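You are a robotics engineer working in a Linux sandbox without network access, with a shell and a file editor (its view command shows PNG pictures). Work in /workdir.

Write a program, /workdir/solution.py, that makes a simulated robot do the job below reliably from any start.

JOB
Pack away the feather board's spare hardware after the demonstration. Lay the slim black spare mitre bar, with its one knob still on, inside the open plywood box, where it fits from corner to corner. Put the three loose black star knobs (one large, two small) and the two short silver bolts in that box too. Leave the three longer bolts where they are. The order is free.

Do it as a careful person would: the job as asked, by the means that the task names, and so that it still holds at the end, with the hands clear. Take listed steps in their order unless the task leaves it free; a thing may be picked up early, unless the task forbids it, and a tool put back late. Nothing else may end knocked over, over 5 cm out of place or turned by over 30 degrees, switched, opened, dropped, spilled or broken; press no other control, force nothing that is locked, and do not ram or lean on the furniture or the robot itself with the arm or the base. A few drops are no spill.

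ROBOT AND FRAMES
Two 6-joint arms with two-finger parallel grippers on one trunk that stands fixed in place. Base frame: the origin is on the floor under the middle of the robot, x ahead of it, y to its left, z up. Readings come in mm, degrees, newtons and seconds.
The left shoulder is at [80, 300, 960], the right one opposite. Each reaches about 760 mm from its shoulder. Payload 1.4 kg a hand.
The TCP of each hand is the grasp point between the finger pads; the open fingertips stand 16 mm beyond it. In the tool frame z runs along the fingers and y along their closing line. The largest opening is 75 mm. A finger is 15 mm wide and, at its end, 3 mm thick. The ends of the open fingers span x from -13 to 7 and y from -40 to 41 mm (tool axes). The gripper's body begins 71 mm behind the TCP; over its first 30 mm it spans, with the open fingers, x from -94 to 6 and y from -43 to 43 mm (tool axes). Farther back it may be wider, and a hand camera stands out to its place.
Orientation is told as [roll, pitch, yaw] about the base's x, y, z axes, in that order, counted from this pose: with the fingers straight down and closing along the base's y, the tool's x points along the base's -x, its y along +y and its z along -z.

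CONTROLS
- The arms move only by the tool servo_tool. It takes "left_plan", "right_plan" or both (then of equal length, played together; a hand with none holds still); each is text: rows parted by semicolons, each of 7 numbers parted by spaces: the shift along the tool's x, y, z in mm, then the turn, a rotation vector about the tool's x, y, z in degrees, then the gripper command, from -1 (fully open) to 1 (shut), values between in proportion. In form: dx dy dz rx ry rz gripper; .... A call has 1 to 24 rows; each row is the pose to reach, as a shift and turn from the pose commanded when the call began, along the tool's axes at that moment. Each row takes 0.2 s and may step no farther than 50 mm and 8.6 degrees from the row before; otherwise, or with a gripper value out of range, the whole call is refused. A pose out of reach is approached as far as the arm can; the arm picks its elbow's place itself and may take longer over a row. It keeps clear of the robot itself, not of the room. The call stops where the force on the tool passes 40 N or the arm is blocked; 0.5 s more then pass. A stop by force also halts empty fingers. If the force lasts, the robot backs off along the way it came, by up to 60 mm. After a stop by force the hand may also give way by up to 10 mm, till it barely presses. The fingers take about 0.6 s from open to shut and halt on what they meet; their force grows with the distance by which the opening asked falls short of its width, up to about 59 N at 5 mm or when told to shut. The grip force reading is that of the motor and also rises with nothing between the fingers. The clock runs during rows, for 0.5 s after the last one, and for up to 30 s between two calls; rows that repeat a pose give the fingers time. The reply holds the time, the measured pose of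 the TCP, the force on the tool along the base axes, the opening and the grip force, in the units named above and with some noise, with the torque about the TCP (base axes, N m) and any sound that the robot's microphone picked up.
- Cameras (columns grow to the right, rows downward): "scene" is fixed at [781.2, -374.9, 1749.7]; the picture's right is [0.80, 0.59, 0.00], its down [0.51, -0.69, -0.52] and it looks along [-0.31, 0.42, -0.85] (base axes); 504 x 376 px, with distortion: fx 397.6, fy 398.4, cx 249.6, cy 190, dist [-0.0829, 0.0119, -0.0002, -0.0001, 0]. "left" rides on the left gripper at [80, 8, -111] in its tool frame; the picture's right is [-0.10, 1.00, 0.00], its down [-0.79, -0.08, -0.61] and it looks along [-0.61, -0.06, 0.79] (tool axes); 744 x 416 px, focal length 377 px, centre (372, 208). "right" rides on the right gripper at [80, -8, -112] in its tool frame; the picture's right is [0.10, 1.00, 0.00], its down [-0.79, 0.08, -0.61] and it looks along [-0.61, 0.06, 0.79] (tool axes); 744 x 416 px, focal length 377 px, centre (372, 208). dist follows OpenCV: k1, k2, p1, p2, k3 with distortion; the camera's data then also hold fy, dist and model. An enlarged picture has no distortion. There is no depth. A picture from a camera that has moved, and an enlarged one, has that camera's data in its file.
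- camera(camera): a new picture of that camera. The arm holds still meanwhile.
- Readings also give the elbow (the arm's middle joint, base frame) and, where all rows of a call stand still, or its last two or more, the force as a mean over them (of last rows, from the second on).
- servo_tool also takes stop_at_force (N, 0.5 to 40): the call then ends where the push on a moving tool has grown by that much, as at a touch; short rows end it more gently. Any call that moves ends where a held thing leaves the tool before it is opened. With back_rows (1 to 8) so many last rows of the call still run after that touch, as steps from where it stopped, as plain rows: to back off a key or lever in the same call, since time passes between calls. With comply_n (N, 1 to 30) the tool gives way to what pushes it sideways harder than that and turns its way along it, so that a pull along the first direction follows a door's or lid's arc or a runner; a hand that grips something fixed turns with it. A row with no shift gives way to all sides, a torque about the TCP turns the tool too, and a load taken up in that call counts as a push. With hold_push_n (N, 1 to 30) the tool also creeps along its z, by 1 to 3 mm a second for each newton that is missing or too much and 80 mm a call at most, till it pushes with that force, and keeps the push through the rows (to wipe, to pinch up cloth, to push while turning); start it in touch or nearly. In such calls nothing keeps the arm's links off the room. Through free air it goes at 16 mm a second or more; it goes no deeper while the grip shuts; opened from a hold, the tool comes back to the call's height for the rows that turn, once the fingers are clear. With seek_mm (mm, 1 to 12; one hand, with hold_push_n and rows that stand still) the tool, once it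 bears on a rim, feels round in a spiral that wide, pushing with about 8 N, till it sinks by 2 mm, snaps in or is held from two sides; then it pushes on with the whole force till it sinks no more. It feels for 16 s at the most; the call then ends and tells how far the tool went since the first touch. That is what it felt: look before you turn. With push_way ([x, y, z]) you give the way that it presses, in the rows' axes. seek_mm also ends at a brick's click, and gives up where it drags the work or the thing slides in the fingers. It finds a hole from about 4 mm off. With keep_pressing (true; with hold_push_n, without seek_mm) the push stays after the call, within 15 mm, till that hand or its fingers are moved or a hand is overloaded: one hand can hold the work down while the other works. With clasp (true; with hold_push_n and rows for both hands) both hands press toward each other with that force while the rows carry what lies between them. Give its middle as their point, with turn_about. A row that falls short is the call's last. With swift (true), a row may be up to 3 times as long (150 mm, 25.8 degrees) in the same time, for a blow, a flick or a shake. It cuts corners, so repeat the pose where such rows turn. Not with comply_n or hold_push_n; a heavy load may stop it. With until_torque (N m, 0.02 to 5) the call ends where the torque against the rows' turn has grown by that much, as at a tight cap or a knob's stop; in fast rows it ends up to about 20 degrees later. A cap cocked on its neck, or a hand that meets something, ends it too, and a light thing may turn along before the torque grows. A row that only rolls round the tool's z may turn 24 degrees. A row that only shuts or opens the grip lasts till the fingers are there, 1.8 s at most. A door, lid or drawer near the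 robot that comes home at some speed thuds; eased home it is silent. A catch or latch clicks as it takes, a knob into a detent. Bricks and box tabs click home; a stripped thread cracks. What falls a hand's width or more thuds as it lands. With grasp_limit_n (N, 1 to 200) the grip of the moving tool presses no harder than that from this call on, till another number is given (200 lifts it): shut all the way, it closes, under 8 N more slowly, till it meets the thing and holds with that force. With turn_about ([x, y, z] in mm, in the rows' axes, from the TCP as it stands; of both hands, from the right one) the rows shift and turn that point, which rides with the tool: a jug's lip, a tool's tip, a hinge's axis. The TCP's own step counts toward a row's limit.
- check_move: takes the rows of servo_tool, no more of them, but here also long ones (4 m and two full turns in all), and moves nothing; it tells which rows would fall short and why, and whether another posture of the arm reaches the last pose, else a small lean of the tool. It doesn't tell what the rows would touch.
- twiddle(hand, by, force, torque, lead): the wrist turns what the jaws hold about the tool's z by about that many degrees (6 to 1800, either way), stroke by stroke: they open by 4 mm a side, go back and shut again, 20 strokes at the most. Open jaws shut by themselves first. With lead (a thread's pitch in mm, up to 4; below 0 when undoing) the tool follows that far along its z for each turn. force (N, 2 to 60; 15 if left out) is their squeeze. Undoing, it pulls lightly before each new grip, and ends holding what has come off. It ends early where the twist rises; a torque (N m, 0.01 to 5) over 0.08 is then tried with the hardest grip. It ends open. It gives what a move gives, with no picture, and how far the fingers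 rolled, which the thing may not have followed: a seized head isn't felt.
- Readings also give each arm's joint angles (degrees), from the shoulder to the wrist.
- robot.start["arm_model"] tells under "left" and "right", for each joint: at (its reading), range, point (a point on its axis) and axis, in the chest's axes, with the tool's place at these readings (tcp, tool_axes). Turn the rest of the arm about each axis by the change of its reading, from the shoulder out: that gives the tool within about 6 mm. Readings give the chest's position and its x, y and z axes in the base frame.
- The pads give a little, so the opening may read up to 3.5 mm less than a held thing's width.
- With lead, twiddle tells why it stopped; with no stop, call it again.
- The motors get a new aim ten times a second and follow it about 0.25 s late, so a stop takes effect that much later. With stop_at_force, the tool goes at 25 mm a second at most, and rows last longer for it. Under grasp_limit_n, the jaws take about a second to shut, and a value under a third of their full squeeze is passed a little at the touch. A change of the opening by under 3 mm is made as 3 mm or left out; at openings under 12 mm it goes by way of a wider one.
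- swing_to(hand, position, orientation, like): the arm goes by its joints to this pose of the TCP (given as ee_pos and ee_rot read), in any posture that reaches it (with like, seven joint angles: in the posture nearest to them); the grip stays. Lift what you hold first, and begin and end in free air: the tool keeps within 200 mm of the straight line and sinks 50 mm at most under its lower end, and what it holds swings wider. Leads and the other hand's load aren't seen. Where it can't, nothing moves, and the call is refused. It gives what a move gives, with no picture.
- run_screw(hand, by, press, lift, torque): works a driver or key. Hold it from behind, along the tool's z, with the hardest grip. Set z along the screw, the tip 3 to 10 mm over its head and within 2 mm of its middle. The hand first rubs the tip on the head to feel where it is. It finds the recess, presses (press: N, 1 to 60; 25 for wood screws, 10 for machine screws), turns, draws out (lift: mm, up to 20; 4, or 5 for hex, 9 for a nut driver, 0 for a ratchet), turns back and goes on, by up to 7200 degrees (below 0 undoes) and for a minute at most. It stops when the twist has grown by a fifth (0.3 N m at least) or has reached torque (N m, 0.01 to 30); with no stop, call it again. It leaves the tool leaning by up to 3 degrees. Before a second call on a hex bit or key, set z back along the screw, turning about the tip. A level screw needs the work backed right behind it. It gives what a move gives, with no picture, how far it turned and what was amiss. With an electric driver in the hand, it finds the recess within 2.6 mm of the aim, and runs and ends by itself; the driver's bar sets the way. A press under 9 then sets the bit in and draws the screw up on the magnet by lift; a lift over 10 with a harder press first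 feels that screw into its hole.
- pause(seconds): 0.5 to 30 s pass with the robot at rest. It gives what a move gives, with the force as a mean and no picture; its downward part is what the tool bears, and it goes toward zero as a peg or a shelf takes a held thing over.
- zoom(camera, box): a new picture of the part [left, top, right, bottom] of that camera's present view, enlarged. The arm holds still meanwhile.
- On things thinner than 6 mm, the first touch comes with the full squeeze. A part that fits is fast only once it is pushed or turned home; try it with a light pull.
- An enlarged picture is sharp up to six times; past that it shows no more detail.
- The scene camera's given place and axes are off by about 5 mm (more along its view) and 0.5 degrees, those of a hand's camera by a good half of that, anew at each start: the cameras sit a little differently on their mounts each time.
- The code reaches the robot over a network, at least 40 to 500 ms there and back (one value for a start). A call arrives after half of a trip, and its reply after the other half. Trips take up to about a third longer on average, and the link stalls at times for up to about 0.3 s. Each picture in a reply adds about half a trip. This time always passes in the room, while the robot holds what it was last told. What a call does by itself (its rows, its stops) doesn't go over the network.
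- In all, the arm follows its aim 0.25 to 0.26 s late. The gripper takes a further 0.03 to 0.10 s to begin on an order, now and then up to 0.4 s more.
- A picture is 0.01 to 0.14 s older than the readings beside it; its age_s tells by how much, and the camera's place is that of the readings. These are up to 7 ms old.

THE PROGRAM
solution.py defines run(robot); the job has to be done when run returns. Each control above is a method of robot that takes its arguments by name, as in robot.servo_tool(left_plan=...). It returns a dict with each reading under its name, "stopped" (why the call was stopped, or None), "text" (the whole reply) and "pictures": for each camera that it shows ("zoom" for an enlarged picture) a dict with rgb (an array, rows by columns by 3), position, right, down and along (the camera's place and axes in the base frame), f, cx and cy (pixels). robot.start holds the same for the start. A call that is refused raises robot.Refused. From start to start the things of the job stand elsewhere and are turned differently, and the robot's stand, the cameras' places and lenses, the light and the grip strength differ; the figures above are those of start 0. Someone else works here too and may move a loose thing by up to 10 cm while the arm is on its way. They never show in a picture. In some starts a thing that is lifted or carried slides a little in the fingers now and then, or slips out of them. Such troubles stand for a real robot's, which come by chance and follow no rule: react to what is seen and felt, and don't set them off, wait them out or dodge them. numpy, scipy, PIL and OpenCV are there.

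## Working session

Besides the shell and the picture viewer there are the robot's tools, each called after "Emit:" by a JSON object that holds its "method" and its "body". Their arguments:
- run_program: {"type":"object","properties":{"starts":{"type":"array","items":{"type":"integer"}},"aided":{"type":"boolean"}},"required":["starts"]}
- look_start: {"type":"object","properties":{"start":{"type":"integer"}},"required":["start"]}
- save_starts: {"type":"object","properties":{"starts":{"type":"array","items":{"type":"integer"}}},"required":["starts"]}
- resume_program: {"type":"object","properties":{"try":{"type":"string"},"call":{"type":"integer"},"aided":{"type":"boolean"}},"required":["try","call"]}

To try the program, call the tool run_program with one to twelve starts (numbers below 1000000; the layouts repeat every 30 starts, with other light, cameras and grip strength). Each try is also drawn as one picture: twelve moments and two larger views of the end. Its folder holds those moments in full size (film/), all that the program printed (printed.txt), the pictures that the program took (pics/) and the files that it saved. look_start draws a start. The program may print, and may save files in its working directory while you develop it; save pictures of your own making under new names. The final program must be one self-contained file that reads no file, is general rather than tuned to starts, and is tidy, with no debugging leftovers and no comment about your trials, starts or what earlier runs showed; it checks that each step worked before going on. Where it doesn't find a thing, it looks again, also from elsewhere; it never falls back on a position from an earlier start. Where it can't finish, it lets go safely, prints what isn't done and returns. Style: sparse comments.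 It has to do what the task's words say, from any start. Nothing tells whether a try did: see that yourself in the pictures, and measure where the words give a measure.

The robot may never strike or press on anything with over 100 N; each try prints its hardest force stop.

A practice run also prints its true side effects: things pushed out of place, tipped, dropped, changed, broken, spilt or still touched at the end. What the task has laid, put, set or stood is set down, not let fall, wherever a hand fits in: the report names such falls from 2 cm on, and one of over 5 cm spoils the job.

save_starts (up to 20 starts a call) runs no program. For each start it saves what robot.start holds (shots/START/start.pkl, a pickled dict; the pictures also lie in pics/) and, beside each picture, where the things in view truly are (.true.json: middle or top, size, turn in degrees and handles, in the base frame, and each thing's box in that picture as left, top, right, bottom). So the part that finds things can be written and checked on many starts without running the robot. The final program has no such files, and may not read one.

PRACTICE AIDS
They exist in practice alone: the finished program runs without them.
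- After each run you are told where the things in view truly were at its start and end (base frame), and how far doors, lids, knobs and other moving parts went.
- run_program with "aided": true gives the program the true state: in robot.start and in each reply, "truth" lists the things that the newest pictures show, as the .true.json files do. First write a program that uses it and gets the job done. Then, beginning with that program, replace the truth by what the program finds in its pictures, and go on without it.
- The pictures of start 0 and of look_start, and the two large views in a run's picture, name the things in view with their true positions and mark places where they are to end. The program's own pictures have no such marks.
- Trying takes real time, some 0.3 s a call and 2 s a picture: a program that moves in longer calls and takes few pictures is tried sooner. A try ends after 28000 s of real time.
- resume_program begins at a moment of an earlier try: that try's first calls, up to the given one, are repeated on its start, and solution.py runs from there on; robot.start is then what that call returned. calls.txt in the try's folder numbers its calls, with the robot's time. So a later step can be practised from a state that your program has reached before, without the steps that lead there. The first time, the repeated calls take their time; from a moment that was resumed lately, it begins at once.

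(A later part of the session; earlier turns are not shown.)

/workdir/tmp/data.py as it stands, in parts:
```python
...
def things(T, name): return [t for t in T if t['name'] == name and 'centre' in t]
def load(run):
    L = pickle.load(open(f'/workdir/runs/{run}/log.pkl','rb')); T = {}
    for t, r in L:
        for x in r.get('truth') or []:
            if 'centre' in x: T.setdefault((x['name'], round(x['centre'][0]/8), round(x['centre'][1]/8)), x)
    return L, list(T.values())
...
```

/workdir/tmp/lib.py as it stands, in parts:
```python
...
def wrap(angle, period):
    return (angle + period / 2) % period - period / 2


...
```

Emit:
{"method": "run_program", "body": {"starts": [425,446,420,418,436,438,413,408], "aided": true}}

```text
start 425: the program ran to its end; ended at 411 s after 269 calls; force stops 0; side effects: none; picture: runs/062_start425/film.png
truly, at the start (base frame, mm): spare mitre bar middle [589.0, 177.0, 918.0], turned 144.0 degrees; plywood box top [510.0, -20.0, 875.0], turned 90.0 degrees; large star knob middle [577.0, 260.0, 905.0], turned 110.0 degrees; plywood box middle [510.0, -20.0, 901.0], turned 90.0 degrees; small four-lobed knob middle [561.0, -328.0, 883.0], turned -87.0 degrees; small four-lobed knob middle [468.0, 346.0, 903.0], turned 123.0 degrees; short hex bolt middle [462.0, 153.0, 894.0], turned 179.0 degrees; short hex bolt middle [452.0, -168.0, 874.0], turned -180.0 degrees; fence lock lever middle [277.0, 488.0, 772.0], turned to -0.0 degrees (shut 0.0, open 70.0); threaded star knob middle [518.0, 228.0, 918.0], turned 144.0 degrees; tall board far knob middle [570.0, -177.0, 1013.0], turned to 0.0 degrees (shut 0.0, open 270.0); tall board comb middle [696.0, -212.0, 939.0], slid to 0.0 (shut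 0.0, open 9.0); walnut panel middle [627.0, 258.0, 880.0], turned 88.0 degrees; tall black feather board middle [697.0, -177.0, 944.0], turned -180.0 degrees; hold-down arm middle [672.0, -179.0, 1041.0], turned to -0.0 degrees (shut 0.0, open 60.0); hex bolt middle [635.0, 233.0, 894.0], turned -94.0 degrees
truly, at the end (base frame, mm): spare mitre bar middle [520.0, -24.0, 903.0], turned 127.0 degrees; plywood box top [510.0, -20.0, 875.0], turned 90.0 degrees; large star knob middle [557.0, 8.0, 890.0], turned 120.0 degrees; plywood box middle [510.0, -20.0, 901.0], turned 90.0 degrees; small four-lobed knob middle [488.0, -14.0, 888.0], turned -69.0 degrees; small four-lobed knob middle [493.0, -70.0, 888.0], turned 114.0 degrees; short hex bolt middle [550.0, 58.0, 880.0], turned 176.0 degrees; short hex bolt middle [526.0, -91.0, 880.0], turned -89.0 degrees; fence lock lever middle [277.0, 488.0, 772.0], turned to -0.0 degrees (shut 0.0, open 70.0); tall board far knob middle [570.0, -177.0, 1013.0], turned to 0.0 degrees (shut 0.0, open 270.0); plywood board middle [594.0, 603.0, 879.0], turned 90.0 degrees; teal board fifth feather middle [515.0, 733.0, 880.0], turned to 0.0 degrees (shut 0.0, open 14.0); teal board fourth feather middle [539.0, 733.0, 880.0], turned to 0.0 degrees (shut 0.0, open 14.0); walnut panel middle [627.0, 258.0, 880.0], turned 88.0 degrees
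truly, parts that move: fence lock lever turns from 0 (shut) to 70 (open) degrees: -0 at the start, -0 to -0 on the way, -0 at the end; tall board far knob turns from 0 (shut) to 270 (open) degrees: 0 at the start, 0 to 0 on the way, 0 at the end; tall board comb slides from 0 (shut) to 9 (open) mm: 0 at the start, 0 to 0 on the way, 0 at the end; hold-down arm turns from 0 (shut) to 60 (open) degrees: -0 at the start, -0 to -0 on the way, -0 at the end; tall board near knob turns from 0 (shut) to 270 (open) degrees: 0 at the start, 0 to 0 on the way, 0 at the end; teal board fifth feather turns from 0 (shut) to 14 (open) degrees: 0 at the start, 0 to 0 on the way, 0 at the end; teal board fourth feather turns from 0 (shut) to 14 (open) degrees: 0 at the start, 0 to 0 on the way, 0 at the end; tall board side knob turns from 0 (shut) to 270 (open) degrees: 0 at the start, 0 to 0 on the way, 0 at the end
The bar, three knobs and two short bolts are in the box.

start 446: the program ran to its end; ended at 379 s after 266 calls; force stops 0; side effects: none; picture: runs/062_start446/film.png
truly, at the start (base frame, mm): spare mitre bar middle [589.0, 227.0, 918.0], turned 144.0 degrees; plywood box top [510.0, 30.0, 875.0], turned 90.0 degrees; large star knob middle [577.0, 310.0, 905.0], turned 110.0 degrees; plywood box middle [510.0, 30.0, 901.0], turned 90.0 degrees; small four-lobed knob middle [497.0, -261.0, 883.0], turned 152.0 degrees; small four-lobed knob middle [451.0, 394.0, 903.0], turned -66.0 degrees; short hex bolt middle [462.0, 203.0, 894.0], turned 179.0 degrees; short hex bolt middle [452.0, -118.0, 874.0], turned -180.0 degrees; threaded star knob middle [518.0, 278.0, 918.0], turned 144.0 degrees; fence lock lever middle [277.0, 538.0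, 772.0], turned to -0.0 degrees (shut 0.0, open 70.0); tall board far knob middle [570.0, -127.0, 1013.0], turned to 0.0 degrees (shut 0.0, open 270.0); walnut panel middle [627.0, 308.0, 880.0], turned 88.0 degrees; tall board comb middle [696.0, -162.0, 939.0], slid to 0.0 (shut 0.0, open 9.0); hex bolt middle [635.0, 283.0, 894.0], turned -94.0 degrees; tall board side knob middle [675.0, -104.0, 930.0], turned to 0.0 degrees (shut 0.0, open 270.0); tall black feather board middle [697.0, -127.0, 944.0], turned -180.0 degrees
truly, at the end (base frame, mm): spare mitre bar middle [522.0, 22.0, 903.0], turned 125.0 degrees; plywood box top [510.0, 29.0, 875.0], turned 90.0 degrees; large star knob middle [553.0, 61.0, 890.0], turned 133.0 degrees; plywood box middle [510.0, 29.0, 901.0], turned 90.0 degrees; small four-lobed knob middle [573.0, -7.0, 888.0], turned 144.0 degrees; small four-lobed knob middle [485.0, -15.0, 888.0], turned -147.0 degrees; short hex bolt middle [468.0, 25.0, 879.0], turned 104.0 degrees; short hex bolt middle [519.0, -36.0, 880.0], turned -143.0 degrees; fence lock lever middle [277.0, 538.0, 772.0], turned to -0.0 degrees (shut 0.0, open 70.0); walnut panel middle [627.0, 308.0, 880.0], turned 88.0 degrees; threaded star knob middle [471.0, 94.0, 903.0], turned 125.0 degrees; plywood board middle [594.0, 653.0, 879.0], turned 90.0 degrees; tall board far knob middle [570.0, -127.0, 1013.0], turned to 0.0 degrees (shut 0.0, open 270.0); hex bolt middle [635.0, 283.0, 894.0], turned -94.0 degrees; hex bolt middle [658.0, 330.0, 894.0], turned -116.0 degrees; hex bolt middle [652.0, 310.0, 894.0], turned -102.0 degrees
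truly, parts that move: fence lock lever turns from 0 (shut) to 70 (open) degrees: -0 at the start, -0 to -0 on the way, -0 at the end; tall board far knob turns from 0 (shut) to 270 (open) degrees: 0 at the start, 0 to 0 on the way, 0 at the end; tall board comb slides from 0 (shut) to 9 (open) mm: 0 at the start, 0 to 0 on the way, 0 at the end; tall board side knob turns from 0 (shut) to 270 (open) degrees: 0 at the start, 0 to 0 on the way, 0 at the end; hold-down arm turns from 0 (shut) to 60 (open) degrees: -0 at the start, -0 to -0 on the way, -0 at the end; tall board near knob turns from 0 (shut) to 270 (open) degrees: 0 at the start, 0 to 0 on the way, 0 at the end; small board magnet knob turns from 0 (shut) to 180 (open) degrees: -0 at the start, -0 to -0 on the way, -0 at the end; rip fence slides from -90 (shut) to 360 (open) mm: 0 at the start, 0 to 0 on the way, 0 at the end
The bar, three knobs and two short bolts are in the box.

start 420: the program ran to its end; ended at 380 s after 259 calls; force stops 0; side effects: none; picture: runs/062_start420/film.png
truly, at the start (base frame, mm): spare mitre bar middle [589.0, 127.0, 918.0], turned 144.0 degrees; plywood box top [510.0, -70.0, 875.0], turned 90.0 degrees; large star knob middle [577.0, 210.0, 905.0], turned 110.0 degrees; plywood box middle [510.0, -70.0, 901.0], turned 90.0 degrees; small four-lobed knob middle [460.0, -330.0, 883.0], turned 53.0 degrees; small four-lobed knob middle [589.0, 298.0, 903.0], turned 71.0 degrees; short hex bolt middle [462.0, 103.0, 894.0], turned 179.0 degrees; short hex bolt middle [452.0, -218.0, 874.0], turned -180.0 degrees; threaded star knob middle [518.0, 178.0, 918.0], turned 144.0 degrees; fence lock lever middle [277.0, 438.0, 772.0],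 turned to -0.0 degrees (shut 0.0, open 70.0); tall board far knob middle [570.0, -227.0, 1013.0], turned to 0.0 degrees (shut 0.0, open 270.0); walnut panel middle [627.0, 208.0, 880.0], turned 88.0 degrees; hex bolt middle [635.0, 183.0, 894.0], turned -94.0 degrees; hex bolt middle [658.0, 230.0, 894.0], turned -116.0 degrees; hex bolt middle [652.0, 210.0, 894.0], turned -102.0 degrees; tall board side knob middle [675.0, -204.0, 930.0], turned to 0.0 degrees (shut 0.0, open 270.0)
truly, at the end (base frame, mm): spare mitre bar middle [513.0, -70.0, 903.0], turned 127.0 degrees; plywood box top [510.0, -70.0, 875.0], turned 90.0 degrees; large star knob middle [496.0, -120.0, 890.0], turned 110.0 degrees; plywood box middle [510.0, -70.0, 901.0], turned 90.0 degrees; small four-lobed knob middle [464.0, -70.0, 888.0], turned 49.0 degrees; small four-lobed knob middle [550.0, -37.0, 888.0], turned 49.0 degrees; short hex bolt middle [570.0, -90.0, 880.0], turned 176.0 degrees; short hex bolt middle [521.0, -2.0, 880.0], turned -112.0 degrees; fence lock lever middle [277.0, 438.0, 772.0], turned to -0.0 degrees (shut 0.0, open 70.0); tall board far knob middle [570.0, -227.0, 1013.0], turned to 0.0 degrees (shut 0.0, open 270.0); plywood board middle [594.0, 553.0, 879.0], turned 90.0 degrees; teal board fifth feather middle [515.0, 683.0, 880.0], turned to 0.0 degrees (shut 0.0, open 14.0); teal board fourth feather middle [539.0, 683.0, 880.0], turned to 0.0 degrees (shut 0.0, open 14.0); teal board third feather middle [563.0, 683.0, 880.0], turned to 0.0 degrees (shut 0.0, open 14.0); teal board second feather middle [587.0, 683.0, 880.0], turned to 0.0 degrees (shut 0.0, open 14.0)
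truly, parts that move: fence lock lever turns from 0 (shut) to 70 (open) degrees: -0 at the start, -0 to -0 on the way, -0 at the end; tall board far knob turns from 0 (shut) to 270 (open) degrees: 0 at the start, 0 to 0 on the way, 0 at the end; tall board side knob turns from 0 (shut) to 270 (open) degrees: 0 at the start, 0 to 0 on the way, 0 at the end; tall board comb slides from 0 (shut) to 9 (open) mm: 0 at the start, 0 to 0 on the way, 0 at the end; hold-down arm turns from 0 (shut) to 60 (open) degrees: -0 at the start, -0 to -0 on the way, -0 at the end; tall board near knob turns from 0 (shut) to 270 (open) degrees: 0 at the start, 0 to 0 on the way, 0 at the end; teal board fifth feather turns from 0 (shut) to 14 (open) degrees: 0 at the start, 0 to 0 on the way, 0 at the end; teal board fourth feather turns from 0 (shut) to 14 (open) degrees: 0 at the start, 0 to 0 on the way, 0 at the end
The bar, three knobs and two short bolts are in the box.

start 418: the program ran to its end; ended at 411 s after 253 calls; force stops 0; side effects: none; picture: runs/062_start418/film.png
truly, at the start (base frame, mm): spare mitre bar middle [539.0, 177.0, 918.0], turned 144.0 degrees; plywood box top [470.0, -32.0, 875.0], turned 10.0 degrees; large star knob middle [527.0, 260.0, 905.0], turned 110.0 degrees; plywood box middle [470.0, -32.0, 901.0], turned 10.0 degrees; small four-lobed knob middle [447.0, -266.0, 883.0], turned 57.0 degrees; small four-lobed knob middle [505.0, 342.0, 903.0], turned -98.0 degrees; short hex bolt middle [412.0, 153.0, 894.0], turned 179.0 degrees; short hex bolt middle [402.0, -168.0, 874.0], turned -180.0 degrees; threaded star knob middle [468.0, 228.0, 918.0], turned 144.0 degrees; fence lock lever middle [227.0,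 488.0, 772.0], turned to -0.0 degrees (shut 0.0, open 70.0); walnut panel middle [577.0, 258.0, 880.0], turned 88.0 degrees; tall board far knob middle [520.0, -177.0, 1013.0], turned to 0.0 degrees (shut 0.0, open 270.0); hex bolt middle [585.0, 233.0, 894.0], turned -94.0 degrees; hex bolt middle [602.0, 260.0, 894.0], turned -102.0 degrees; hex bolt middle [608.0, 280.0, 894.0], turned -116.0 degrees; tall board side knob middle [625.0, -154.0, 930.0], turned to 0.0 degrees (shut 0.0, open 270.0)
truly, at the end (base frame, mm): spare mitre bar middle [473.0, -36.0, 903.0], turned 154.0 degrees; plywood box top [470.0, -32.0, 875.0], turned 10.0 degrees; large star knob middle [462.0, -78.0, 890.0], turned 52.0 degrees; plywood box middle [470.0, -32.0, 901.0], turned 10.0 degrees; small four-lobed knob middle [537.0, -9.0, 888.0], turned 50.0 degrees; small four-lobed knob middle [476.0, 9.0, 888.0], turned 143.0 degrees; short hex bolt middle [409.0, -50.0, 880.0], turned -139.0 degrees; short hex bolt middle [503.0, -94.0, 880.0], turned 67.0 degrees; fence lock lever middle [227.0, 488.0, 772.0], turned to -0.0 degrees (shut 0.0, open 70.0); plywood board middle [544.0, 603.0, 879.0], turned 90.0 degrees; tall board far knob middle [520.0, -177.0, 1013.0], turned to 0.0 degrees (shut 0.0, open 270.0); walnut panel middle [577.0, 258.0, 880.0], turned 88.0 degrees; hex bolt middle [607.0, 278.0, 895.0], turned -94.0 degrees; hex bolt middle [585.0, 231.0, 895.0], turned -76.0 degrees; rip fence middle [645.0, 488.0, 896.0], slid to 0.0 (shut -90.0, open 360.0); hex bolt middle [602.0, 258.0, 895.0], turned -80.0 degrees
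truly, parts that move: fence lock lever turns from 0 (shut) to 70 (open) degrees: -0 at the start, -0 to -0 on the way, -0 at the end; tall board far knob turns from 0 (shut) to 270 (open) degrees: 0 at the start, 0 to 0 on the way, 0 at the end; tall board side knob turns from 0 (shut) to 270 (open) degrees: 0 at the start, 0 to 0 on the way, 0 at the end; tall board comb slides from 0 (shut) to 9 (open) mm: 0 at the start, 0 to 0 on the way, 0 at the end; hold-down arm turns from 0 (shut) to 60 (open) degrees: -0 at the start, -0 to -0 on the way, -0 at the end; small board magnet knob turns from 0 (shut) to 180 (open) degrees: -0 at the start, -0 to -0 on the way, -0 at the end; rip fence slides from -90 (shut) to 360 (open) mm: 0 at the start, 0 to 0 on the way, 0 at the end; small magnetic board comb slides from 0 (shut) to 8 (open) mm: -0 at the start, -0 to -0 on the way, -0 at the end
The bar, three knobs and two short bolts are in the box.

start 436: the program ran to its end; ended at 357 s after 265 calls; force stops 0; side effects: none; picture: runs/062_start436/film.png
truly, at the start (base frame, mm): spare mitre bar middle [539.0, 177.0, 918.0], turned 144.0 degrees; plywood box top [547.0, -30.0, 875.0], turned 3.0 degrees; large star knob middle [527.0, 260.0, 905.0], turned 110.0 degrees; plywood box middle [547.0, -30.0, 901.0], turned 3.0 degrees; small four-lobed knob middle [501.0, -272.0, 883.0], turned 38.0 degrees; small four-lobed knob middle [418.0, 334.0, 903.0], turned -90.0 degrees; short hex bolt middle [412.0, 153.0, 894.0], turned 179.0 degrees; short hex bolt middle [402.0, -168.0, 874.0], turned -180.0 degrees; threaded star knob middle [468.0, 228.0, 918.0], turned 144.0 degrees; walnut panel middle [577.0, 258.0, 880.0], turned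 88.0 degrees; tall board far knob middle [520.0, -177.0, 1013.0], turned to 0.0 degrees (shut 0.0, open 270.0); hex bolt middle [585.0, 233.0, 894.0], turned -94.0 degrees; hex bolt middle [602.0, 260.0, 894.0], turned -102.0 degrees; hex bolt middle [608.0, 280.0, 894.0], turned -116.0 degrees; tall board comb middle [646.0, -212.0, 939.0], slid to 0.0 (shut 0.0, open 9.0); tall black feather board middle [647.0, -177.0, 944.0], turned -180.0 degrees
truly, at the end (base frame, mm): spare mitre bar middle [552.0, -34.0, 903.0], turned 145.0 degrees; plywood box top [547.0, -30.0, 875.0], turned 3.0 degrees; large star knob middle [545.0, -71.0, 890.0], turned 43.0 degrees; plywood box middle [547.0, -30.0, 901.0], turned 3.0 degrees; small four-lobed knob middle [575.0, -1.0, 888.0], turned -3.0 degrees; small four-lobed knob middle [616.0, -17.0, 888.0], turned 172.0 degrees; short hex bolt middle [493.0, -53.0, 880.0], turned -110.0 degrees; fence lock lever middle [227.0, 488.0, 772.0], turned to -0.0 degrees (shut 0.0, open 70.0); tall board far knob middle [520.0, -177.0, 1013.0], turned to 0.0 degrees (shut 0.0, open 270.0); plywood board middle [544.0, 603.0, 879.0], turned 90.0 degrees; teal board fifth feather middle [465.0, 733.0, 880.0], turned to 0.0 degrees (shut 0.0, open 14.0); walnut panel middle [577.0, 258.0, 880.0], turned 88.0 degrees; teal board fourth feather middle [489.0, 733.0, 880.0], turned to 0.0 degrees (shut 0.0, open 14.0); hex bolt middle [607.0, 279.0, 895.0], turned -111.0 degrees; hex bolt middle [585.0, 232.0, 895.0], turned -88.0 degrees; rip fence middle [645.0, 488.0, 896.0], slid to 0.0 (shut -90.0, open 360.0)
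truly, parts that move: tall board far knob turns from 0 (shut) to 270 (open) degrees: 0 at the start, 0 to 0 on the way, 0 at the end; tall board comb slides from 0 (shut) to 9 (open) mm: 0 at the start, 0 to 0 on the way, 0 at the end; hold-down arm turns from 0 (shut) to 60 (open) degrees: -0 at the start, -0 to -0 on the way, -0 at the end; teal board fifth feather turns from 0 (shut) to 14 (open) degrees: 0 at the start, 0 to 0 on the way, 0 at the end; teal board fourth feather turns from 0 (shut) to 14 (open) degrees: 0 at the start, 0 to 0 on the way, 0 at the end; fence lock lever turns from 0 (shut) to 70 (open) degrees: -0 at the start, -0 to -0 on the way, -0 at the end; tall board side knob turns from 0 (shut) to 270 (open) degrees: 0 at the start, 0 to 0 on the way, 0 at the end; flat board far knob turns from 0 (shut) to 270 (open) degrees: 0 at the start, 0 to 0 on the way, 0 at the end
The bar, three knobs and two short bolts are in the box.

start 438: the program ran to its end; ended at 510 s after 285 calls; force stops 0; side effects: none; picture: runs/062_start438/film.png
truly, at the start (base frame, mm): spare mitre bar middle [589.0, 77.0, 918.0], turned 144.0 degrees; plywood box top [569.0, -125.0, 875.0], turned -11.0 degrees; large star knob middle [577.0, 160.0, 905.0], turned 110.0 degrees; plywood box middle [569.0, -125.0, 901.0], turned -11.0 degrees; small four-lobed knob middle [431.0, -401.0, 883.0], turned 4.0 degrees; small four-lobed knob middle [513.0, 261.0, 903.0], turned -59.0 degrees; short hex bolt middle [462.0, 53.0, 894.0], turned 179.0 degrees; short hex bolt middle [452.0, -268.0, 874.0], turned -180.0 degrees; threaded star knob middle [518.0, 128.0, 918.0], turned 144.0 degrees; tall board far knob middle [570.0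, -277.0, 1013.0], turned to 0.0 degrees (shut 0.0, open 270.0); walnut panel middle [627.0, 158.0, 880.0], turned 88.0 degrees; hex bolt middle [635.0, 133.0, 894.0], turned -94.0 degrees; hex bolt middle [652.0, 160.0, 894.0], turned -102.0 degrees; hex bolt middle [658.0, 180.0, 894.0], turned -116.0 degrees; tall board side knob middle [675.0, -254.0, 930.0], turned to 0.0 degrees (shut 0.0, open 270.0); tall board comb middle [696.0, -312.0, 939.0], slid to 0.0 (shut 0.0, open 9.0)
truly, at the end (base frame, mm): spare mitre bar middle [573.0, -131.0, 903.0], turned 132.0 degrees; plywood box top [569.0, -125.0, 875.0], turned -11.0 degrees; large star knob middle [565.0, -154.0, 890.0], turned 84.0 degrees; plywood box middle [569.0, -125.0, 901.0], turned -11.0 degrees; small four-lobed knob middle [626.0, -108.0, 888.0], turned 59.0 degrees; small four-lobed knob middle [512.0, -149.0, 888.0], turned -158.0 degrees; short hex bolt middle [600.0, -105.0, 880.0], turned -11.0 degrees; short hex bolt middle [592.0, -73.0, 880.0], turned -123.0 degrees; tall board far knob middle [570.0, -277.0, 1013.0], turned to 0.0 degrees (shut 0.0, open 270.0); teal board fifth feather middle [515.0, 633.0, 880.0], turned to 0.0 degrees (shut 0.0, open 14.0); plywood board middle [594.0, 503.0, 879.0], turned 90.0 degrees; teal board fourth feather middle [539.0, 633.0, 880.0], turned to 0.0 degrees (shut 0.0, open 14.0); teal board third feather middle [563.0, 633.0, 880.0], turned to 0.0 degrees (shut 0.0, open 14.0); teal board second feather middle [587.0, 633.0, 880.0], turned to 0.0 degrees (shut 0.0, open 14.0); teal feather board rear knob middle [483.0, 771.0, 917.0], turned to 0.0 degrees (shut 0.0, open 270.0); hold-down arm middle [672.0, -279.0, 1041.0], turned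 to -0.0 degrees (shut 0.0, open 60.0)
truly, parts that move: tall board far knob turns from 0 (shut) to 270 (open) degrees: 0 at the start, 0 to 0 on the way, 0 at the end; tall board side knob turns from 0 (shut) to 270 (open) degrees: 0 at the start, 0 to 0 on the way, 0 at the end; tall board comb slides from 0 (shut) to 9 (open) mm: 0 at the start, 0 to 0 on the way, 0 at the end; hold-down arm turns from 0 (shut) to 60 (open) degrees: -0 at the start, -0 to -0 on the way, -0 at the end; teal board fifth feather turns from 0 (shut) to 14 (open) degrees: 0 at the start, 0 to 0 on the way, 0 at the end; teal board fourth feather turns from 0 (shut) to 14 (open) degrees: 0 at the start, 0 to 0 on the way, 0 at the end; tall board near knob turns from 0 (shut) to 270 (open) degrees: 0 at the start, 0 to 0 on the way, 0 at the end; teal board third feather turns from 0 (shut) to 14 (open) degrees: 0 at the start, 0 to 0 on the way, 0 at the end
Setback: the short bolt is not where it was seen
The bar, three knobs and two short bolts are in the box.

start 413: the program ran to its end; ended at 407 s after 276 calls; force stops 0; side effects: none; picture: runs/062_start413/film.png
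truly, at the start (base frame, mm): spare mitre bar middle [589.0, 177.0, 918.0], turned 144.0 degrees; plywood box top [510.0, -20.0, 875.0], turned 90.0 degrees; large star knob middle [577.0, 260.0, 905.0], turned 110.0 degrees; plywood box middle [510.0, -20.0, 901.0], turned 90.0 degrees; small four-lobed knob middle [572.0, -339.0, 883.0], turned -78.0 degrees; small four-lobed knob middle [487.0, 346.0, 903.0], turned 71.0 degrees; short hex bolt middle [462.0, 153.0, 894.0], turned 179.0 degrees; short hex bolt middle [452.0, -168.0, 874.0], turned -180.0 degrees; fence lock lever middle [277.0, 488.0, 772.0], turned to -0.0 degrees (shut 0.0, open 70.0); threaded star knob middle [518.0, 228.0, 918.0], turned 144.0 degrees; tall board far knob middle [570.0, -177.0, 1013.0], turned to 0.0 degrees (shut 0.0, open 270.0); tall board comb middle [696.0, -212.0, 939.0], slid to 0.0 (shut 0.0, open 9.0); tall board side knob middle [675.0, -154.0, 930.0], turned to 0.0 degrees (shut 0.0, open 270.0); walnut panel middle [627.0, 258.0, 880.0], turned 88.0 degrees; tall black feather board middle [697.0, -177.0, 944.0], turned -180.0 degrees; hold-down arm middle [672.0, -179.0, 1041.0], turned to -0.0 degrees (shut 0.0, open 60.0)
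truly, at the end (base frame, mm): spare mitre bar middle [513.0, -22.0, 903.0], turned 127.0 degrees; plywood box top [510.0, -20.0, 875.0], turned 90.0 degrees; large star knob middle [551.0, -3.0, 890.0], turned 127.0 degrees; plywood box middle [510.0, -20.0, 901.0], turned 90.0 degrees; small four-lobed knob middle [465.0, -22.0, 888.0], turned -49.0 degrees; small four-lobed knob middle [493.0, -73.0, 888.0], turned 15.0 degrees; short hex bolt middle [514.0, 27.0, 880.0], turned -124.0 degrees; tall board far knob middle [570.0, -177.0, 1013.0], turned to 0.0 degrees (shut 0.0, open 270.0); plywood board middle [594.0, 603.0, 879.0], turned 90.0 degrees; walnut panel middle [627.0, 258.0, 880.0], turned 88.0 degrees; threaded star knob middle [461.0, 49.0, 903.0], turned 127.0 degrees; hex bolt middle [635.0, 232.0, 895.0], turned -88.0 degrees; hex bolt middle [657.0, 279.0, 895.0], turned -112.0 degrees
truly, parts that move: fence lock lever turns from 0 (shut) to 70 (open) degrees: -0 at the start, -0 to -0 on the way, -0 at the end; tall board far knob turns from 0 (shut) to 270 (open) degrees: 0 at the start, 0 to 0 on the way, 0 at the end; tall board comb slides from 0 (shut) to 9 (open) mm: 0 at the start, 0 to 0 on the way, 0 at the end; tall board side knob turns from 0 (shut) to 270 (open) degrees: 0 at the start, 0 to 0 on the way, 0 at the end; hold-down arm turns from 0 (shut) to 60 (open) degrees: -0 at the start, -0 to -0 on the way, -0 at the end; tall board near knob turns from 0 (shut) to 270 (open) degrees: 0 at the start, 0 to 0 on the way, 0 at the end; small board magnet knob turns from 0 (shut) to 180 (open) degrees: -0 at the start, -0 to -0 on the way, -0 at the end; rip fence slides from -90 (shut) to 360 (open) mm: 0 at the start, 0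 to 0 on the way, 0 at the end
The bar, three knobs and two short bolts are in the box.

start 408: the program ran to its end; ended at 576 s after 312 calls; force stops 0; side effects: none; picture: runs/062_start408/film.png
truly, at the start (base frame, mm): spare mitre bar middle [589.0, 77.0, 918.0], turned 144.0 degrees; plywood box top [569.0, -125.0, 875.0], turned -11.0 degrees; large star knob middle [577.0, 160.0, 905.0], turned 110.0 degrees; plywood box middle [569.0, -125.0, 901.0], turned -11.0 degrees; small four-lobed knob middle [431.0, -401.0, 883.0], turned 4.0 degrees; small four-lobed knob middle [513.0, 261.0, 903.0], turned -59.0 degrees; short hex bolt middle [462.0, 53.0, 894.0], turned 179.0 degrees; short hex bolt middle [452.0, -268.0, 874.0], turned -180.0 degrees; threaded star knob middle [518.0, 128.0, 918.0], turned 144.0 degrees; tall board far knob middle [570.0, -277.0, 1013.0], turned to 0.0 degrees (shut 0.0, open 270.0); walnut panel middle [627.0, 158.0, 880.0], turned 88.0 degrees; hex bolt middle [635.0, 133.0, 894.0], turned -94.0 degrees; hex bolt middle [652.0, 160.0, 894.0], turned -102.0 degrees; hex bolt middle [658.0, 180.0, 894.0], turned -116.0 degrees; tall board side knob middle [675.0, -254.0, 930.0], turned to 0.0 degrees (shut 0.0, open 270.0); tall board comb middle [696.0, -312.0, 939.0], slid to 0.0 (shut 0.0, open 9.0)
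truly, at the end (base frame, mm): spare mitre bar middle [574.0, -128.0, 903.0], turned 129.0 degrees; plywood box top [572.0, -128.0, 875.0], turned -10.0 degrees; large star knob middle [569.0, -154.0, 890.0], turned 98.0 degrees; plywood box middle [572.0, -128.0, 901.0], turned -10.0 degrees; small four-lobed knob middle [625.0, -109.0, 888.0], turned 120.0 degrees; small four-lobed knob middle [515.0, -155.0, 888.0], turned -152.0 degrees; short hex bolt middle [586.0, -111.0, 880.0], turned 35.0 degrees; tall board far knob middle [570.0, -277.0, 1013.0], turned to 0.0 degrees (shut 0.0, open 270.0); plywood board middle [594.0, 503.0, 879.0], turned 90.0 degrees; hold-down arm middle [672.0, -279.0, 1041.0], turned to -0.0 degrees (shut 0.0, open 60.0)
truly, parts that move: tall board far knob turns from 0 (shut) to 270 (open) degrees: 0 at the start, 0 to 0 on the way, 0 at the end; tall board side knob turns from 0 (shut) to 270 (open) degrees: 0 at the start, 0 to 0 on the way, 0 at the end; tall board comb slides from 0 (shut) to 9 (open) mm: 0 at the start, 0 to 0 on the way, 0 at the end; hold-down arm turns from 0 (shut) to 60 (open) degrees: -0 at the start, -0 to -0 on the way, -0 at the end; flat board far knob turns from 0 (shut) to 270 (open) degrees: 0 at the start, 0 to 0 on the way, 0 at the end; tall board near knob turns from 0 (shut) to 270 (open) degrees: 0 at the start, 0 to 0 on the way, 0 at the end; small board magnet knob turns from 0 (shut) to 180 (open) degrees: -0 at the start, -0 to -0 on the way, -0 at the end; rip fence slides from -90 (shut) to 360 (open) mm: 0 at the start, 0 to 0 on the way, 0 at the end
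The bar, three knobs and two short bolts are in the box.
```

```bash
cd /workdir && cd tmp && cat > t109.py <<'EOF'
"""when do the long bolts roll"""
from data import *
import os,gc
out={}
for d in sorted(glob.glob('/workdir/runs/0[3-9]*')):
    if not os.path.exists(d+'/log.pkl') or int(os.path.basename(d)[:3])<int(sys.argv[1]): continue
    L=pickle.load(open(d+'/log.pkl','rb')); first=None; ev=[]; last=np.zeros(3)
    p=None
    for i,(n,kw,r) in enumerate(L):
        b=things(r.get('truth') or [],'hex bolt')
        if not b: continue
        if p is None:
            bar=things(L[0][2]['truth'],'spare mitre bar')[0]['centre']; p=np.array(bar[:2])+[[46,56],[63,83],[69,103]]
        now=last.copy()
        for x in b:
            k=np.linalg.norm(p-x['centre'][:2],axis=1).argmin(); now[k]=wrap(x['yaw']-[-94,-102,-116][k],360)
        if np.abs(now-last).max()>=2: ev.append((i,now.astype(int).tolist())); last=now
    out[os.path.basename(d)]=ev
    if ev and np.abs(ev[-1][1]).max()>7: print(os.path.basename(d),ev[:9],flush=True)
    del L; gc.collect()
print(len(out),sorted(int(np.abs(e[-1][1]).max()) if e else 0 for e in out.values()))
EOF
timeout 570 python3 t109.py 38
```

```text
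038_start214 [(33, [13, 13, 0])]
038_start217 [(37, [8, 8, 7])]
038_start219 [(35, [15, 14, 12])]
039_start223 [(37, [13, 15, 15])]
047_start109 [(34, [9, 8, 8])]
048_start236 [(37, [8, 8, 7])]
055_start269 [(389, [10, 8, 7])]
055_start299 [(38, [8, 7, 7])]
057_start248 [(170, [-2, 0, 0]), (174, [-5, 0, 0]), (189, [-20, 0, 0]), (593, [-20, 9, 9]), (594, [-20, 11, 11]), (622, [-20, -12, 11]), (624, [-20, 11, 11]), (651, [-20, -12, 11]), (652, [-20, 11, 11])]
057_start258 [(218, [20, 32, 30])]
061_start248 [(32, [12, 12, 0])]
062_start418 [(38, [18, 22, 22])]
062_start425 [(38, [8, 8, 7])]
47 [0, 0, 0, 0, 0, 0, 0, 0, 0, 0, 0, 0, 0, 0, 0, 0, 0, 0, 0, 5, 5, 6, 6, 6, 6, 6, 6, 7, 7, 7, 7, 7, 7, 7, 8, 8, 8, 8, 9, 10, 12, 13, 15, 15, 20, 22, 32]
```

```bash
cd /workdir && cat > tmp/t110.py <<'EOF'
from data import *
d=glob.glob(f'/workdir/runs/{sys.argv[1]}')[0]
L=pickle.load(open(d+'/log.pkl','rb'))
for i in range(int(sys.argv[2]),int(sys.argv[3])):
    n,kw,r=L[i]; T=r.get('truth') or []; s='right' if 'right_plan' in kw else 'left'
    print(i,n[:5],r.get('t'),r.get(s+'_ee_pos'),r.get(s+'_contact_force'),r.get(s+'_opening'),[(x['centre'][1],x['yaw']) for x in things(T,'hex bolt')],[(x['centre'],x['yaw'],x['tilt']) for x in things(T,'walnut panel')])
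EOF
cd tmp; python3 t110.py 062_start418 29 42; grep -E '^\[(2[6-9]|3[0-9]|40)\]' ../runs/062_start418/notes.txt | cut -c1-150;  python3 t110.py 057_start258 211 222; grep -E '^\[2(0[5-9]|1[0-9]|2[0-2])\]' ../runs/057_start258/notes.txt | cut -c1-150
```

```text
29 servo 45.1 [515.8, 197.8, 930.5] [7.0, -0.4, 1.1] 37.1 [(233.0, -94.0), (260.0, -102.0), (280.0, -116.0)] [([577.0, 258.0, 880.0], 88.0, 0)]
30 servo 46.1 [516.2, 196.7, 931.4] [6.8, -1.6, 1.2] 37.1 [(233.0, -94.0), (260.0, -102.0), (280.0, -116.0)] [([577.0, 258.0, 880.0], 88.0, 0)]
31 servo 47.1 [514.4, 196.5, 933.5] [6.0, -0.8, 1.2] 37.1 [(233.0, -94.0), (260.0, -102.0), (280.0, -116.0)] [([577.0, 258.0, 880.0], 88.0, 0)]
32 servo 48.3 [517.7, 194.1, 926.6] [-2.2, 0.6, 0.9] 37.1 [(233.0, -94.0), (260.0, -102.0), (280.0, -116.0)] [([577.0, 258.0, 880.0], 88.0, 0)]
33 servo 49.5 [521.1, 191.4, 917.0] [-3.8, 1.0, 0.7] 37.1 [(233.0, -94.0), (260.0, -102.0), (280.0, -116.0)] [([577.0, 258.0, 880.0], 88.0, 0)]
34 servo 50.7 [525.0, 189.4, 905.9] [-4.1, 2.1, 0.8] 37.1 [(233.0, -94.0), (260.0, -102.0), (280.0, -116.0)] [([577.0, 258.0, 880.0], 88.0, 0)]
35 servo 51.7 [525.3, 189.3, 905.6] [1.2, 0.0, 4.1] 37.1 [(233.0, -94.0), (260.0, -102.0), (280.0, -116.0)] [([577.0, 258.0, 880.0], 88.0, 0)]
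36 servo 52.7 [525.2, 189.3, 905.4] [2.5, 1.0, 7.3] 36.7 [(233.0, -94.0), (260.0, -102.0), (280.0, -116.0)] [([577.0, 258.0, 880.0], 88.0, 0)]
37 servo 53.7 [525.5, 189.4, 906.1] [-3.3, 1.5, -0.5] 37.1 [(233.0, -94.0), (260.0, -102.0), (280.0, -116.0)] [([577.0, 258.0, 880.0], 88.0, 0)]
38 servo 55.2 [527.3, 189.4, 905.9] [0.7, 0.6, 1.5] 17.6 [(231.0, -76.0), (258.0, -80.0), (278.0, -94.0)] [([577.0, 258.0, 880.0], 88.0, 0)]
39 servo 56.6 [527.3, 189.4, 905.9] [0.9, 0.5, 0.4] 17.6 [(231.0, -76.0), (258.0, -80.0), (278.0, -94.0)] [([577.0, 258.0, 880.0], 88.0, 0)]
40 servo 58.2 [522.4, 192.8, 915.8] [-0.1, -1.1, -2.7] 17.6 [(231.0, -76.0), (258.0, -80.0), (278.0, -94.0)] [([577.0, 258.0, 880.0], 88.0, 0)]
41 servo 60.2 [503.4, 210.3, 977.9] [1.5, -1.2, -4.5] 17.6 [(231.0, -76.0), (258.0, -80.0), (278.0, -94.0)] [([577.0, 258.0, 880.0], 88.0, 0)]
[28] bar fit 0.82 159 0.57
[28] aim [-3.  -2.7  0. ] -0.48 [529. 174. 890.] yaw 143 err [-9.7 -3.5] true yaw 144 tilt 0 z [890.0, 946.0]
[32]    step [-0.9 -0.4  2.6] 3.18
[33]    step [-1.1 -0.3  2.6] 0.05
[34]    step [-0.9 -0.3  1.7] -0.9
[35]    step [-0.5 -0.4  5.4] 3.65
[36]    step [-0.6 -0.3  8.9] 3.56
[37] touched [-0.5 -0.4  1.8 -0.1  0.  -0.2]
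[39] gripped 17.6 [ 1.3  0.1 -0.5  0.  -0.5 -0.1]
211 camer None None None None [(133.0, -94.0), (160.0, -102.0), (180.0, -116.0)] [([627.0, 158.0, 880.0], 88.0, 0)]
212 servo 335.0 [465.0, 60.0, 945.9] [2.3, -0.3, 0.8] 33.0 [(133.0, -94.0), (160.0, -102.0), (180.0, -116.0)] [([627.0, 158.0, 880.0], 88.0, 0)]
213 servo 336.3 [462.3, 55.4, 928.7] [0.1, -1.2, 1.4] 33.0 [(133.0, -94.0), (160.0, -102.0), (180.0, -116.0)] [([627.0, 158.0, 880.0], 88.0, 0)]
214 servo 337.6 [462.5, 49.7, 914.4] [-5.6, 2.7, -1.0] 33.0 [(133.0, -94.0), (160.0, -102.0), (180.0, -116.0)] [([627.0, 158.0, 880.0], 88.0, 0)]
215 servo 338.6 [462.6, 49.0, 913.1] [2.1, 0.7, 6.3] 32.7 [(133.0, -94.0), (160.0, -102.0), (180.0, -116.0)] [([627.0, 158.0, 880.0], 88.0, 0)]
216 servo 339.5 [462.7, 48.9, 913.0] [6.4, -1.8, 7.6] 32.7 [(133.0, -94.0), (160.0, -102.0), (180.0, -116.0)] [([627.0, 158.0, 880.0], 88.0, 0)]
217 servo 340.4 [462.6, 49.2, 913.6] [2.1, -0.4, 3.1] 32.7 [(133.0, -94.0), (160.0, -102.0), (180.0, -116.0)] [([627.0, 158.0, 880.0], 88.0, 0)]
218 servo 341.8 [464.4, 48.6, 913.4] [2.7, -0.6, 2.4] 4.6 [(131.0, -74.0), (158.0, -70.0), (178.0, -86.0)] [([627.0, 158.0, 880.0], 88.0, 0)]
219 servo 343.1 [464.4, 48.6, 913.4] [1.7, -1.3, 2.3] 4.6 [(131.0, -74.0), (158.0, -70.0), (178.0, -86.0)] [([627.0, 158.0, 880.0], 88.0, 0)]
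220 servo 344.6 [463.5, 52.5, 921.6] [-0.5, -0.3, -2.1] 4.6 [(131.0, -74.0), (158.0, -70.0), (178.0, -86.0)] [([627.0, 158.0, 880.0], 88.0, 0)]
221 servo 346.6 [460.3, 78.4, 987.3] [7.9, -4.0, 1.1] 4.6 [(131.0, -74.0), (158.0, -70.0), (178.0, -86.0)] [([627.0, 158.0, 880.0], 88.0, 0)]
[205]    notice 1.01 long bolt [653.1 193.4 890. ]
[205]    notice 0.93 long bolt [647.7 171.6 890. ]
[205]    notice 0.9 long bolt [651.1 163.8 890. ]
[205]    notice 0.88 long bolt [631.7 145.2 890. ]
[205]    notice 0.87 short bolt [ 456.1 -262.2  870. ]
[205]    notice 0.82 short bolt [462.1  61.4 890. ]
[205]    notice 0.81 long bolt [633.3 137.6 890. ]
[207] found [(0.68, 'short bolt', array([459.,  58., 890.]))]
[208] grasp short bolt [462.  61. 890.] yaw 90 err [0.1 8.4] true yaw 179 tilt 95 z [884.0, 904.0] cost 3 [-87.  26.  -1.] 32.9 [30.4]
[211] found [(0.66, 'short bolt', array([465.,  59., 890.]))]
[211] aim [ 2.6 -2.4  0. ] 15.0 [465.  59. 890.] yaw 105 err [2.7 6. ] true yaw 179 tilt 95 z [884.0, 904.0]
[213]    step [-0.4  1.1 -0.9] -1.61
[214]    step [-1.4  0.4 -0.8] 0.14
[215]    step [-0.5 -0.1  1.9] 2.62
[216]    step [-0.5  0.1  5.7] 3.84
[217] touched [-0.8 -0.  -1.5 -0.   0.2  0. ]
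[219] gripped 4.6 [ 1.2 -0.7 -0.5 -0.2 -0.3  0.1]
[222] placing short bolt cost 22 [-12.  51.   8.] [ -1.9 -42.7 -40.6] [13.2]
```

```bash
cd /workdir && ls runs/057_start258 && cd tmp && sed -i "s#runs/0\[3-9\]\*#runs/0[0-3]*#; s#<int(sys.argv\[1\])#>37#; s#if ev and np.abs(ev\[-1\]\[1\]).max()>7#if ev and np.abs(ev[-1][1]).max()>20#; s#for i,(n,kw,r) in enumerate(L):#for i,r in enumerate(e[-1] for e in L):#; s#L\[0\]\[2\]\['truth'\]#L[0][-1]['truth']#" t109.py && timeout 500 python3 t109.py 0 2>&1 | cut -c1-250 | tail -12; python3 - <<'EOF'
from data import *
L=pickle.load(open('/workdir/runs/057_start258/log.pkl','rb'))
for i in (211,219): print([ {k:v for k,v in x.items() if k!='name'} for x in things(L[i][2]['truth'],'hex bolt')])
EOF
```

```text
calls.txt
film
film.png
log.pkl
looks.pkl
notes.txt
pics
printed.txt
solution.py
81 [0, 0, 0, 0, 0, 0, 0, 0, 0, 0, 0, 0, 0, 0, 0, 0, 0, 0, 0, 0, 0, 0, 0, 0, 0, 0, 0, 0, 0, 0, 0, 0, 0, 0, 0, 0, 0, 0, 0, 0, 0, 0, 0, 0, 0, 0, 0, 0, 0, 0, 0, 0, 0, 0, 0, 0, 0, 0, 0, 0, 0, 0, 0, 0, 0, 4, 5, 6, 7, 7, 7, 7, 8, 9, 10, 11, 11, 11, 12, 12, 
[{'centre': [635.0, 133.0, 894.0], 'size': [13.0, 11.0, 55.0], 'yaw': -94.0, 'tilt': 93, 'foot_top_z': [885.0, 904.0]}, {'centre': [652.0, 160.0, 894.0], 'size': [13.0, 11.0, 60.0], 'yaw': -102.0, 'tilt': 93, 'foot_top_z': [885.0, 904.0]}, {'centre': [658.0, 180.0, 894.0], 'size': [13.0, 11.0, 60.0], 'yaw': -116.0, 'tilt': 93, 'foot_top_z': [885.0, 904.0]}]
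[{'centre': [635.0, 131.0, 895.0], 'size': [13.0, 11.0, 55.0], 'yaw': -74.0, 'tilt': 94, 'foot_top_z': [886.0, 904.0]}, {'centre': [651.0, 158.0, 895.0], 'size': [13.0, 11.0, 60.0], 'yaw': -70.0, 'tilt': 93, 'foot_top_z': [886.0, 903.0]}, {'centre': [657.0, 178.0, 895.0], 'size': [13.0, 11.0, 60.0], 'yaw': -86.0, 'tilt': 93, 'foot_top_z': [886.0, 903.0]}]
```

```bash
cd /workdir && python3 - <<'EOF'
import pickle
for d,i in (('057_start258',218),('062_start418',38)):
    L=pickle.load(open(f'/workdir/runs/{d}/log.pkl','rb'))
    for k in (i-1,i,i+1): print(d,k,L[k][1])
EOF
sed -n '216,221p' runs/057_start258/calls.txt | cut -c1-200
cat > solution.py <<'EOF'
def run(robot):
    def show(tag, r):
        T = robot.camera(camera='scene').get('truth') or []
        print(tag, r['t'], r['left_ee_pos'], r['left_contact_force'], r['left_opening'], [(x['centre'][1], x['yaw']) for x in T if x['name'] == 'hex bolt'])
    start = 1 - 2 * robot.start['left_opening'] / 75
    rows = '; '.join(f'0 0 0 0 0 0 {start + (1 - start) * k / 8:.3f}' for k in range(1, 9))
    show('gradual', robot.servo_tool(left_plan=rows))
    show('after', robot.servo_tool(left_plan='0 0 0 0 0 0 1; 0 0 0 0 0 0 1'))
EOF
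```

```text
057_start258 217 {'left_plan': '-4.045 0.264 -7.549 -0.146 -0.173 -0.037 0.123'}
057_start258 218 {'left_plan': '0.883 -0.336 1.218 0.078 0.055 -0.041 1.000'}
057_start258 219 {'left_plan': '0.000 0.000 -0.000 0.000 0.000 0.000 1.000; 0.000 0.000 -0.000 0.000 0.000 0.000 1.000; 0.000 0.000 -0.000 0.000 0.000 0.000 1.000'}
062_start418 37 {'left_plan': '-5.010 0.780 -11.145 0.042 -0.453 0.284 0.016'}
062_start418 38 {'left_plan': '0.402 -0.122 0.491 0.023 0.044 -0.008 1.000'}
062_start418 39 {'left_plan': '-0.000 -0.000 0.000 0.000 0.000 0.000 1.000; -0.000 -0.000 0.000 0.000 0.000 0.000 1.000; -0.000 -0.000 0.000 0.000 0.000 0.000 1.000'}
216 339.5 s servo_tool
217 340.4 s servo_tool
218 341.8 s servo_tool
219 343.1 s servo_tool
220 344.6 s servo_tool
221 346.6 s servo_tool
```

Emit:
{"method": "resume_program", "body": {"try": "057_start258", "call": 217, "aided": true}}

```text
start 258: the program ran to its end; ended at 345 s after 4 calls; force stops 0; side effects: short bolt is still touched; picture: runs/063_start258/film.png
truly, at the start (base frame, mm): spare mitre bar middle [589.0, 77.0, 918.0], turned 144.0 degrees; plywood box top [569.0, -125.0, 875.0], turned -11.0 degrees; large star knob middle [577.0, 160.0, 905.0], turned 110.0 degrees; plywood box middle [569.0, -125.0, 901.0], turned -11.0 degrees; small four-lobed knob middle [431.0, -401.0, 883.0], turned 4.0 degrees; small four-lobed knob middle [513.0, 261.0, 903.0], turned -59.0 degrees; short hex bolt middle [462.0, 53.0, 894.0], turned 179.0 degrees; short hex bolt middle [452.0, -268.0, 874.0], turned -180.0 degrees; threaded star knob middle [518.0, 128.0, 918.0], turned 144.0 degrees; tall board far knob middle [570.0, -277.0, 1013.0], turned to 0.0 degrees (shut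 0.0, open 270.0); walnut panel middle [627.0, 158.0, 880.0], turned 88.0 degrees; hex bolt middle [635.0, 133.0, 894.0], turned -94.0 degrees; hex bolt middle [652.0, 160.0, 894.0], turned -102.0 degrees; hex bolt middle [658.0, 180.0, 894.0], turned -116.0 degrees; tall board comb middle [696.0, -312.0, 939.0], slid to 0.0 (shut 0.0, open 9.0); tall black feather board middle [697.0, -277.0, 944.0], turned -180.0 degrees
truly, at the end (base frame, mm): spare mitre bar middle [577.0, -133.0, 903.0], turned 133.0 degrees; plywood box top [570.0, -126.0, 875.0], turned -11.0 degrees; large star knob middle [563.0, -152.0, 890.0], turned 82.0 degrees; plywood box middle [570.0, -126.0, 901.0], turned -11.0 degrees; small four-lobed knob middle [616.0, -113.0, 888.0], turned 77.0 degrees; small four-lobed knob middle [513.0, -156.0, 888.0], turned -149.0 degrees; short hex bolt middle [466.0, 53.0, 894.0], turned 172.0 degrees; short hex bolt middle [452.0, -268.0, 874.0], turned -180.0 degrees; threaded star knob middle [518.0, -69.0, 903.0], turned 133.0 degrees; hex bolt middle [635.0, 133.0, 894.0], turned -94.0 degrees; walnut panel middle [627.0, 158.0, 880.0], turned 88.0 degrees; hex bolt middle [652.0, 160.0, 894.0], turned -102.0 degrees; hex bolt middle [658.0, 180.0, 894.0], turned -116.0 degrees; small board magnet knob middle [792.0, -48.0, 915.0], turned to -0.0 degrees (shut 0.0, open 180.0); tall board far knob middle [570.0, -277.0, 1013.0], turned to 0.0 degrees (shut 0.0, open 270.0); flat board far knob middle [759.0, -155.0, 909.0], turned to 0.0 degrees (shut 0.0, open 270.0)
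truly, parts that move: tall board far knob turns from 0 (shut) to 270 (open) degrees: 0 at the start, 0 to 0 on the way, 0 at the end; tall board comb slides from 0 (shut) to 9 (open) mm: 0 at the start, 0 to 0 on the way, 0 at the end; hold-down arm turns from 0 (shut) to 60 (open) degrees: -0 at the start, -0 to -0 on the way, -0 at the end; teal board fifth feather turns from 0 (shut) to 14 (open) degrees: 0 at the start, 0 to 0 on the way, 0 at the end; teal board fourth feather turns from 0 (shut) to 14 (open) degrees: 0 at the start, 0 to 0 on the way, 0 at the end; flat board far knob turns from 0 (shut) to 270 (open) degrees: 0 at the start, 0 to 0 on the way, 0 at the end; tall board near knob turns from 0 (shut) to 270 (open) degrees: 0 at the start, 0 to 0 on the way, 0 at the end; teal board third feather turns from 0 (shut) to 14 (open) degrees: 0 at the start, 0 to 0 on the way, 0 at the end
gradual 343.1 [463.5, 49.2, 913.2] [-4.0, 1.9, -0.5] 4.6 [(133.0, -94.0), (160.0, -102.0), (180.0, -116.0)]
after 344.5 [463.6, 49.2, 913.2] [-4.5, 2.0, 0.9] 4.6 [(133.0, -94.0), (160.0, -102.0), (180.0, -116.0)]
```

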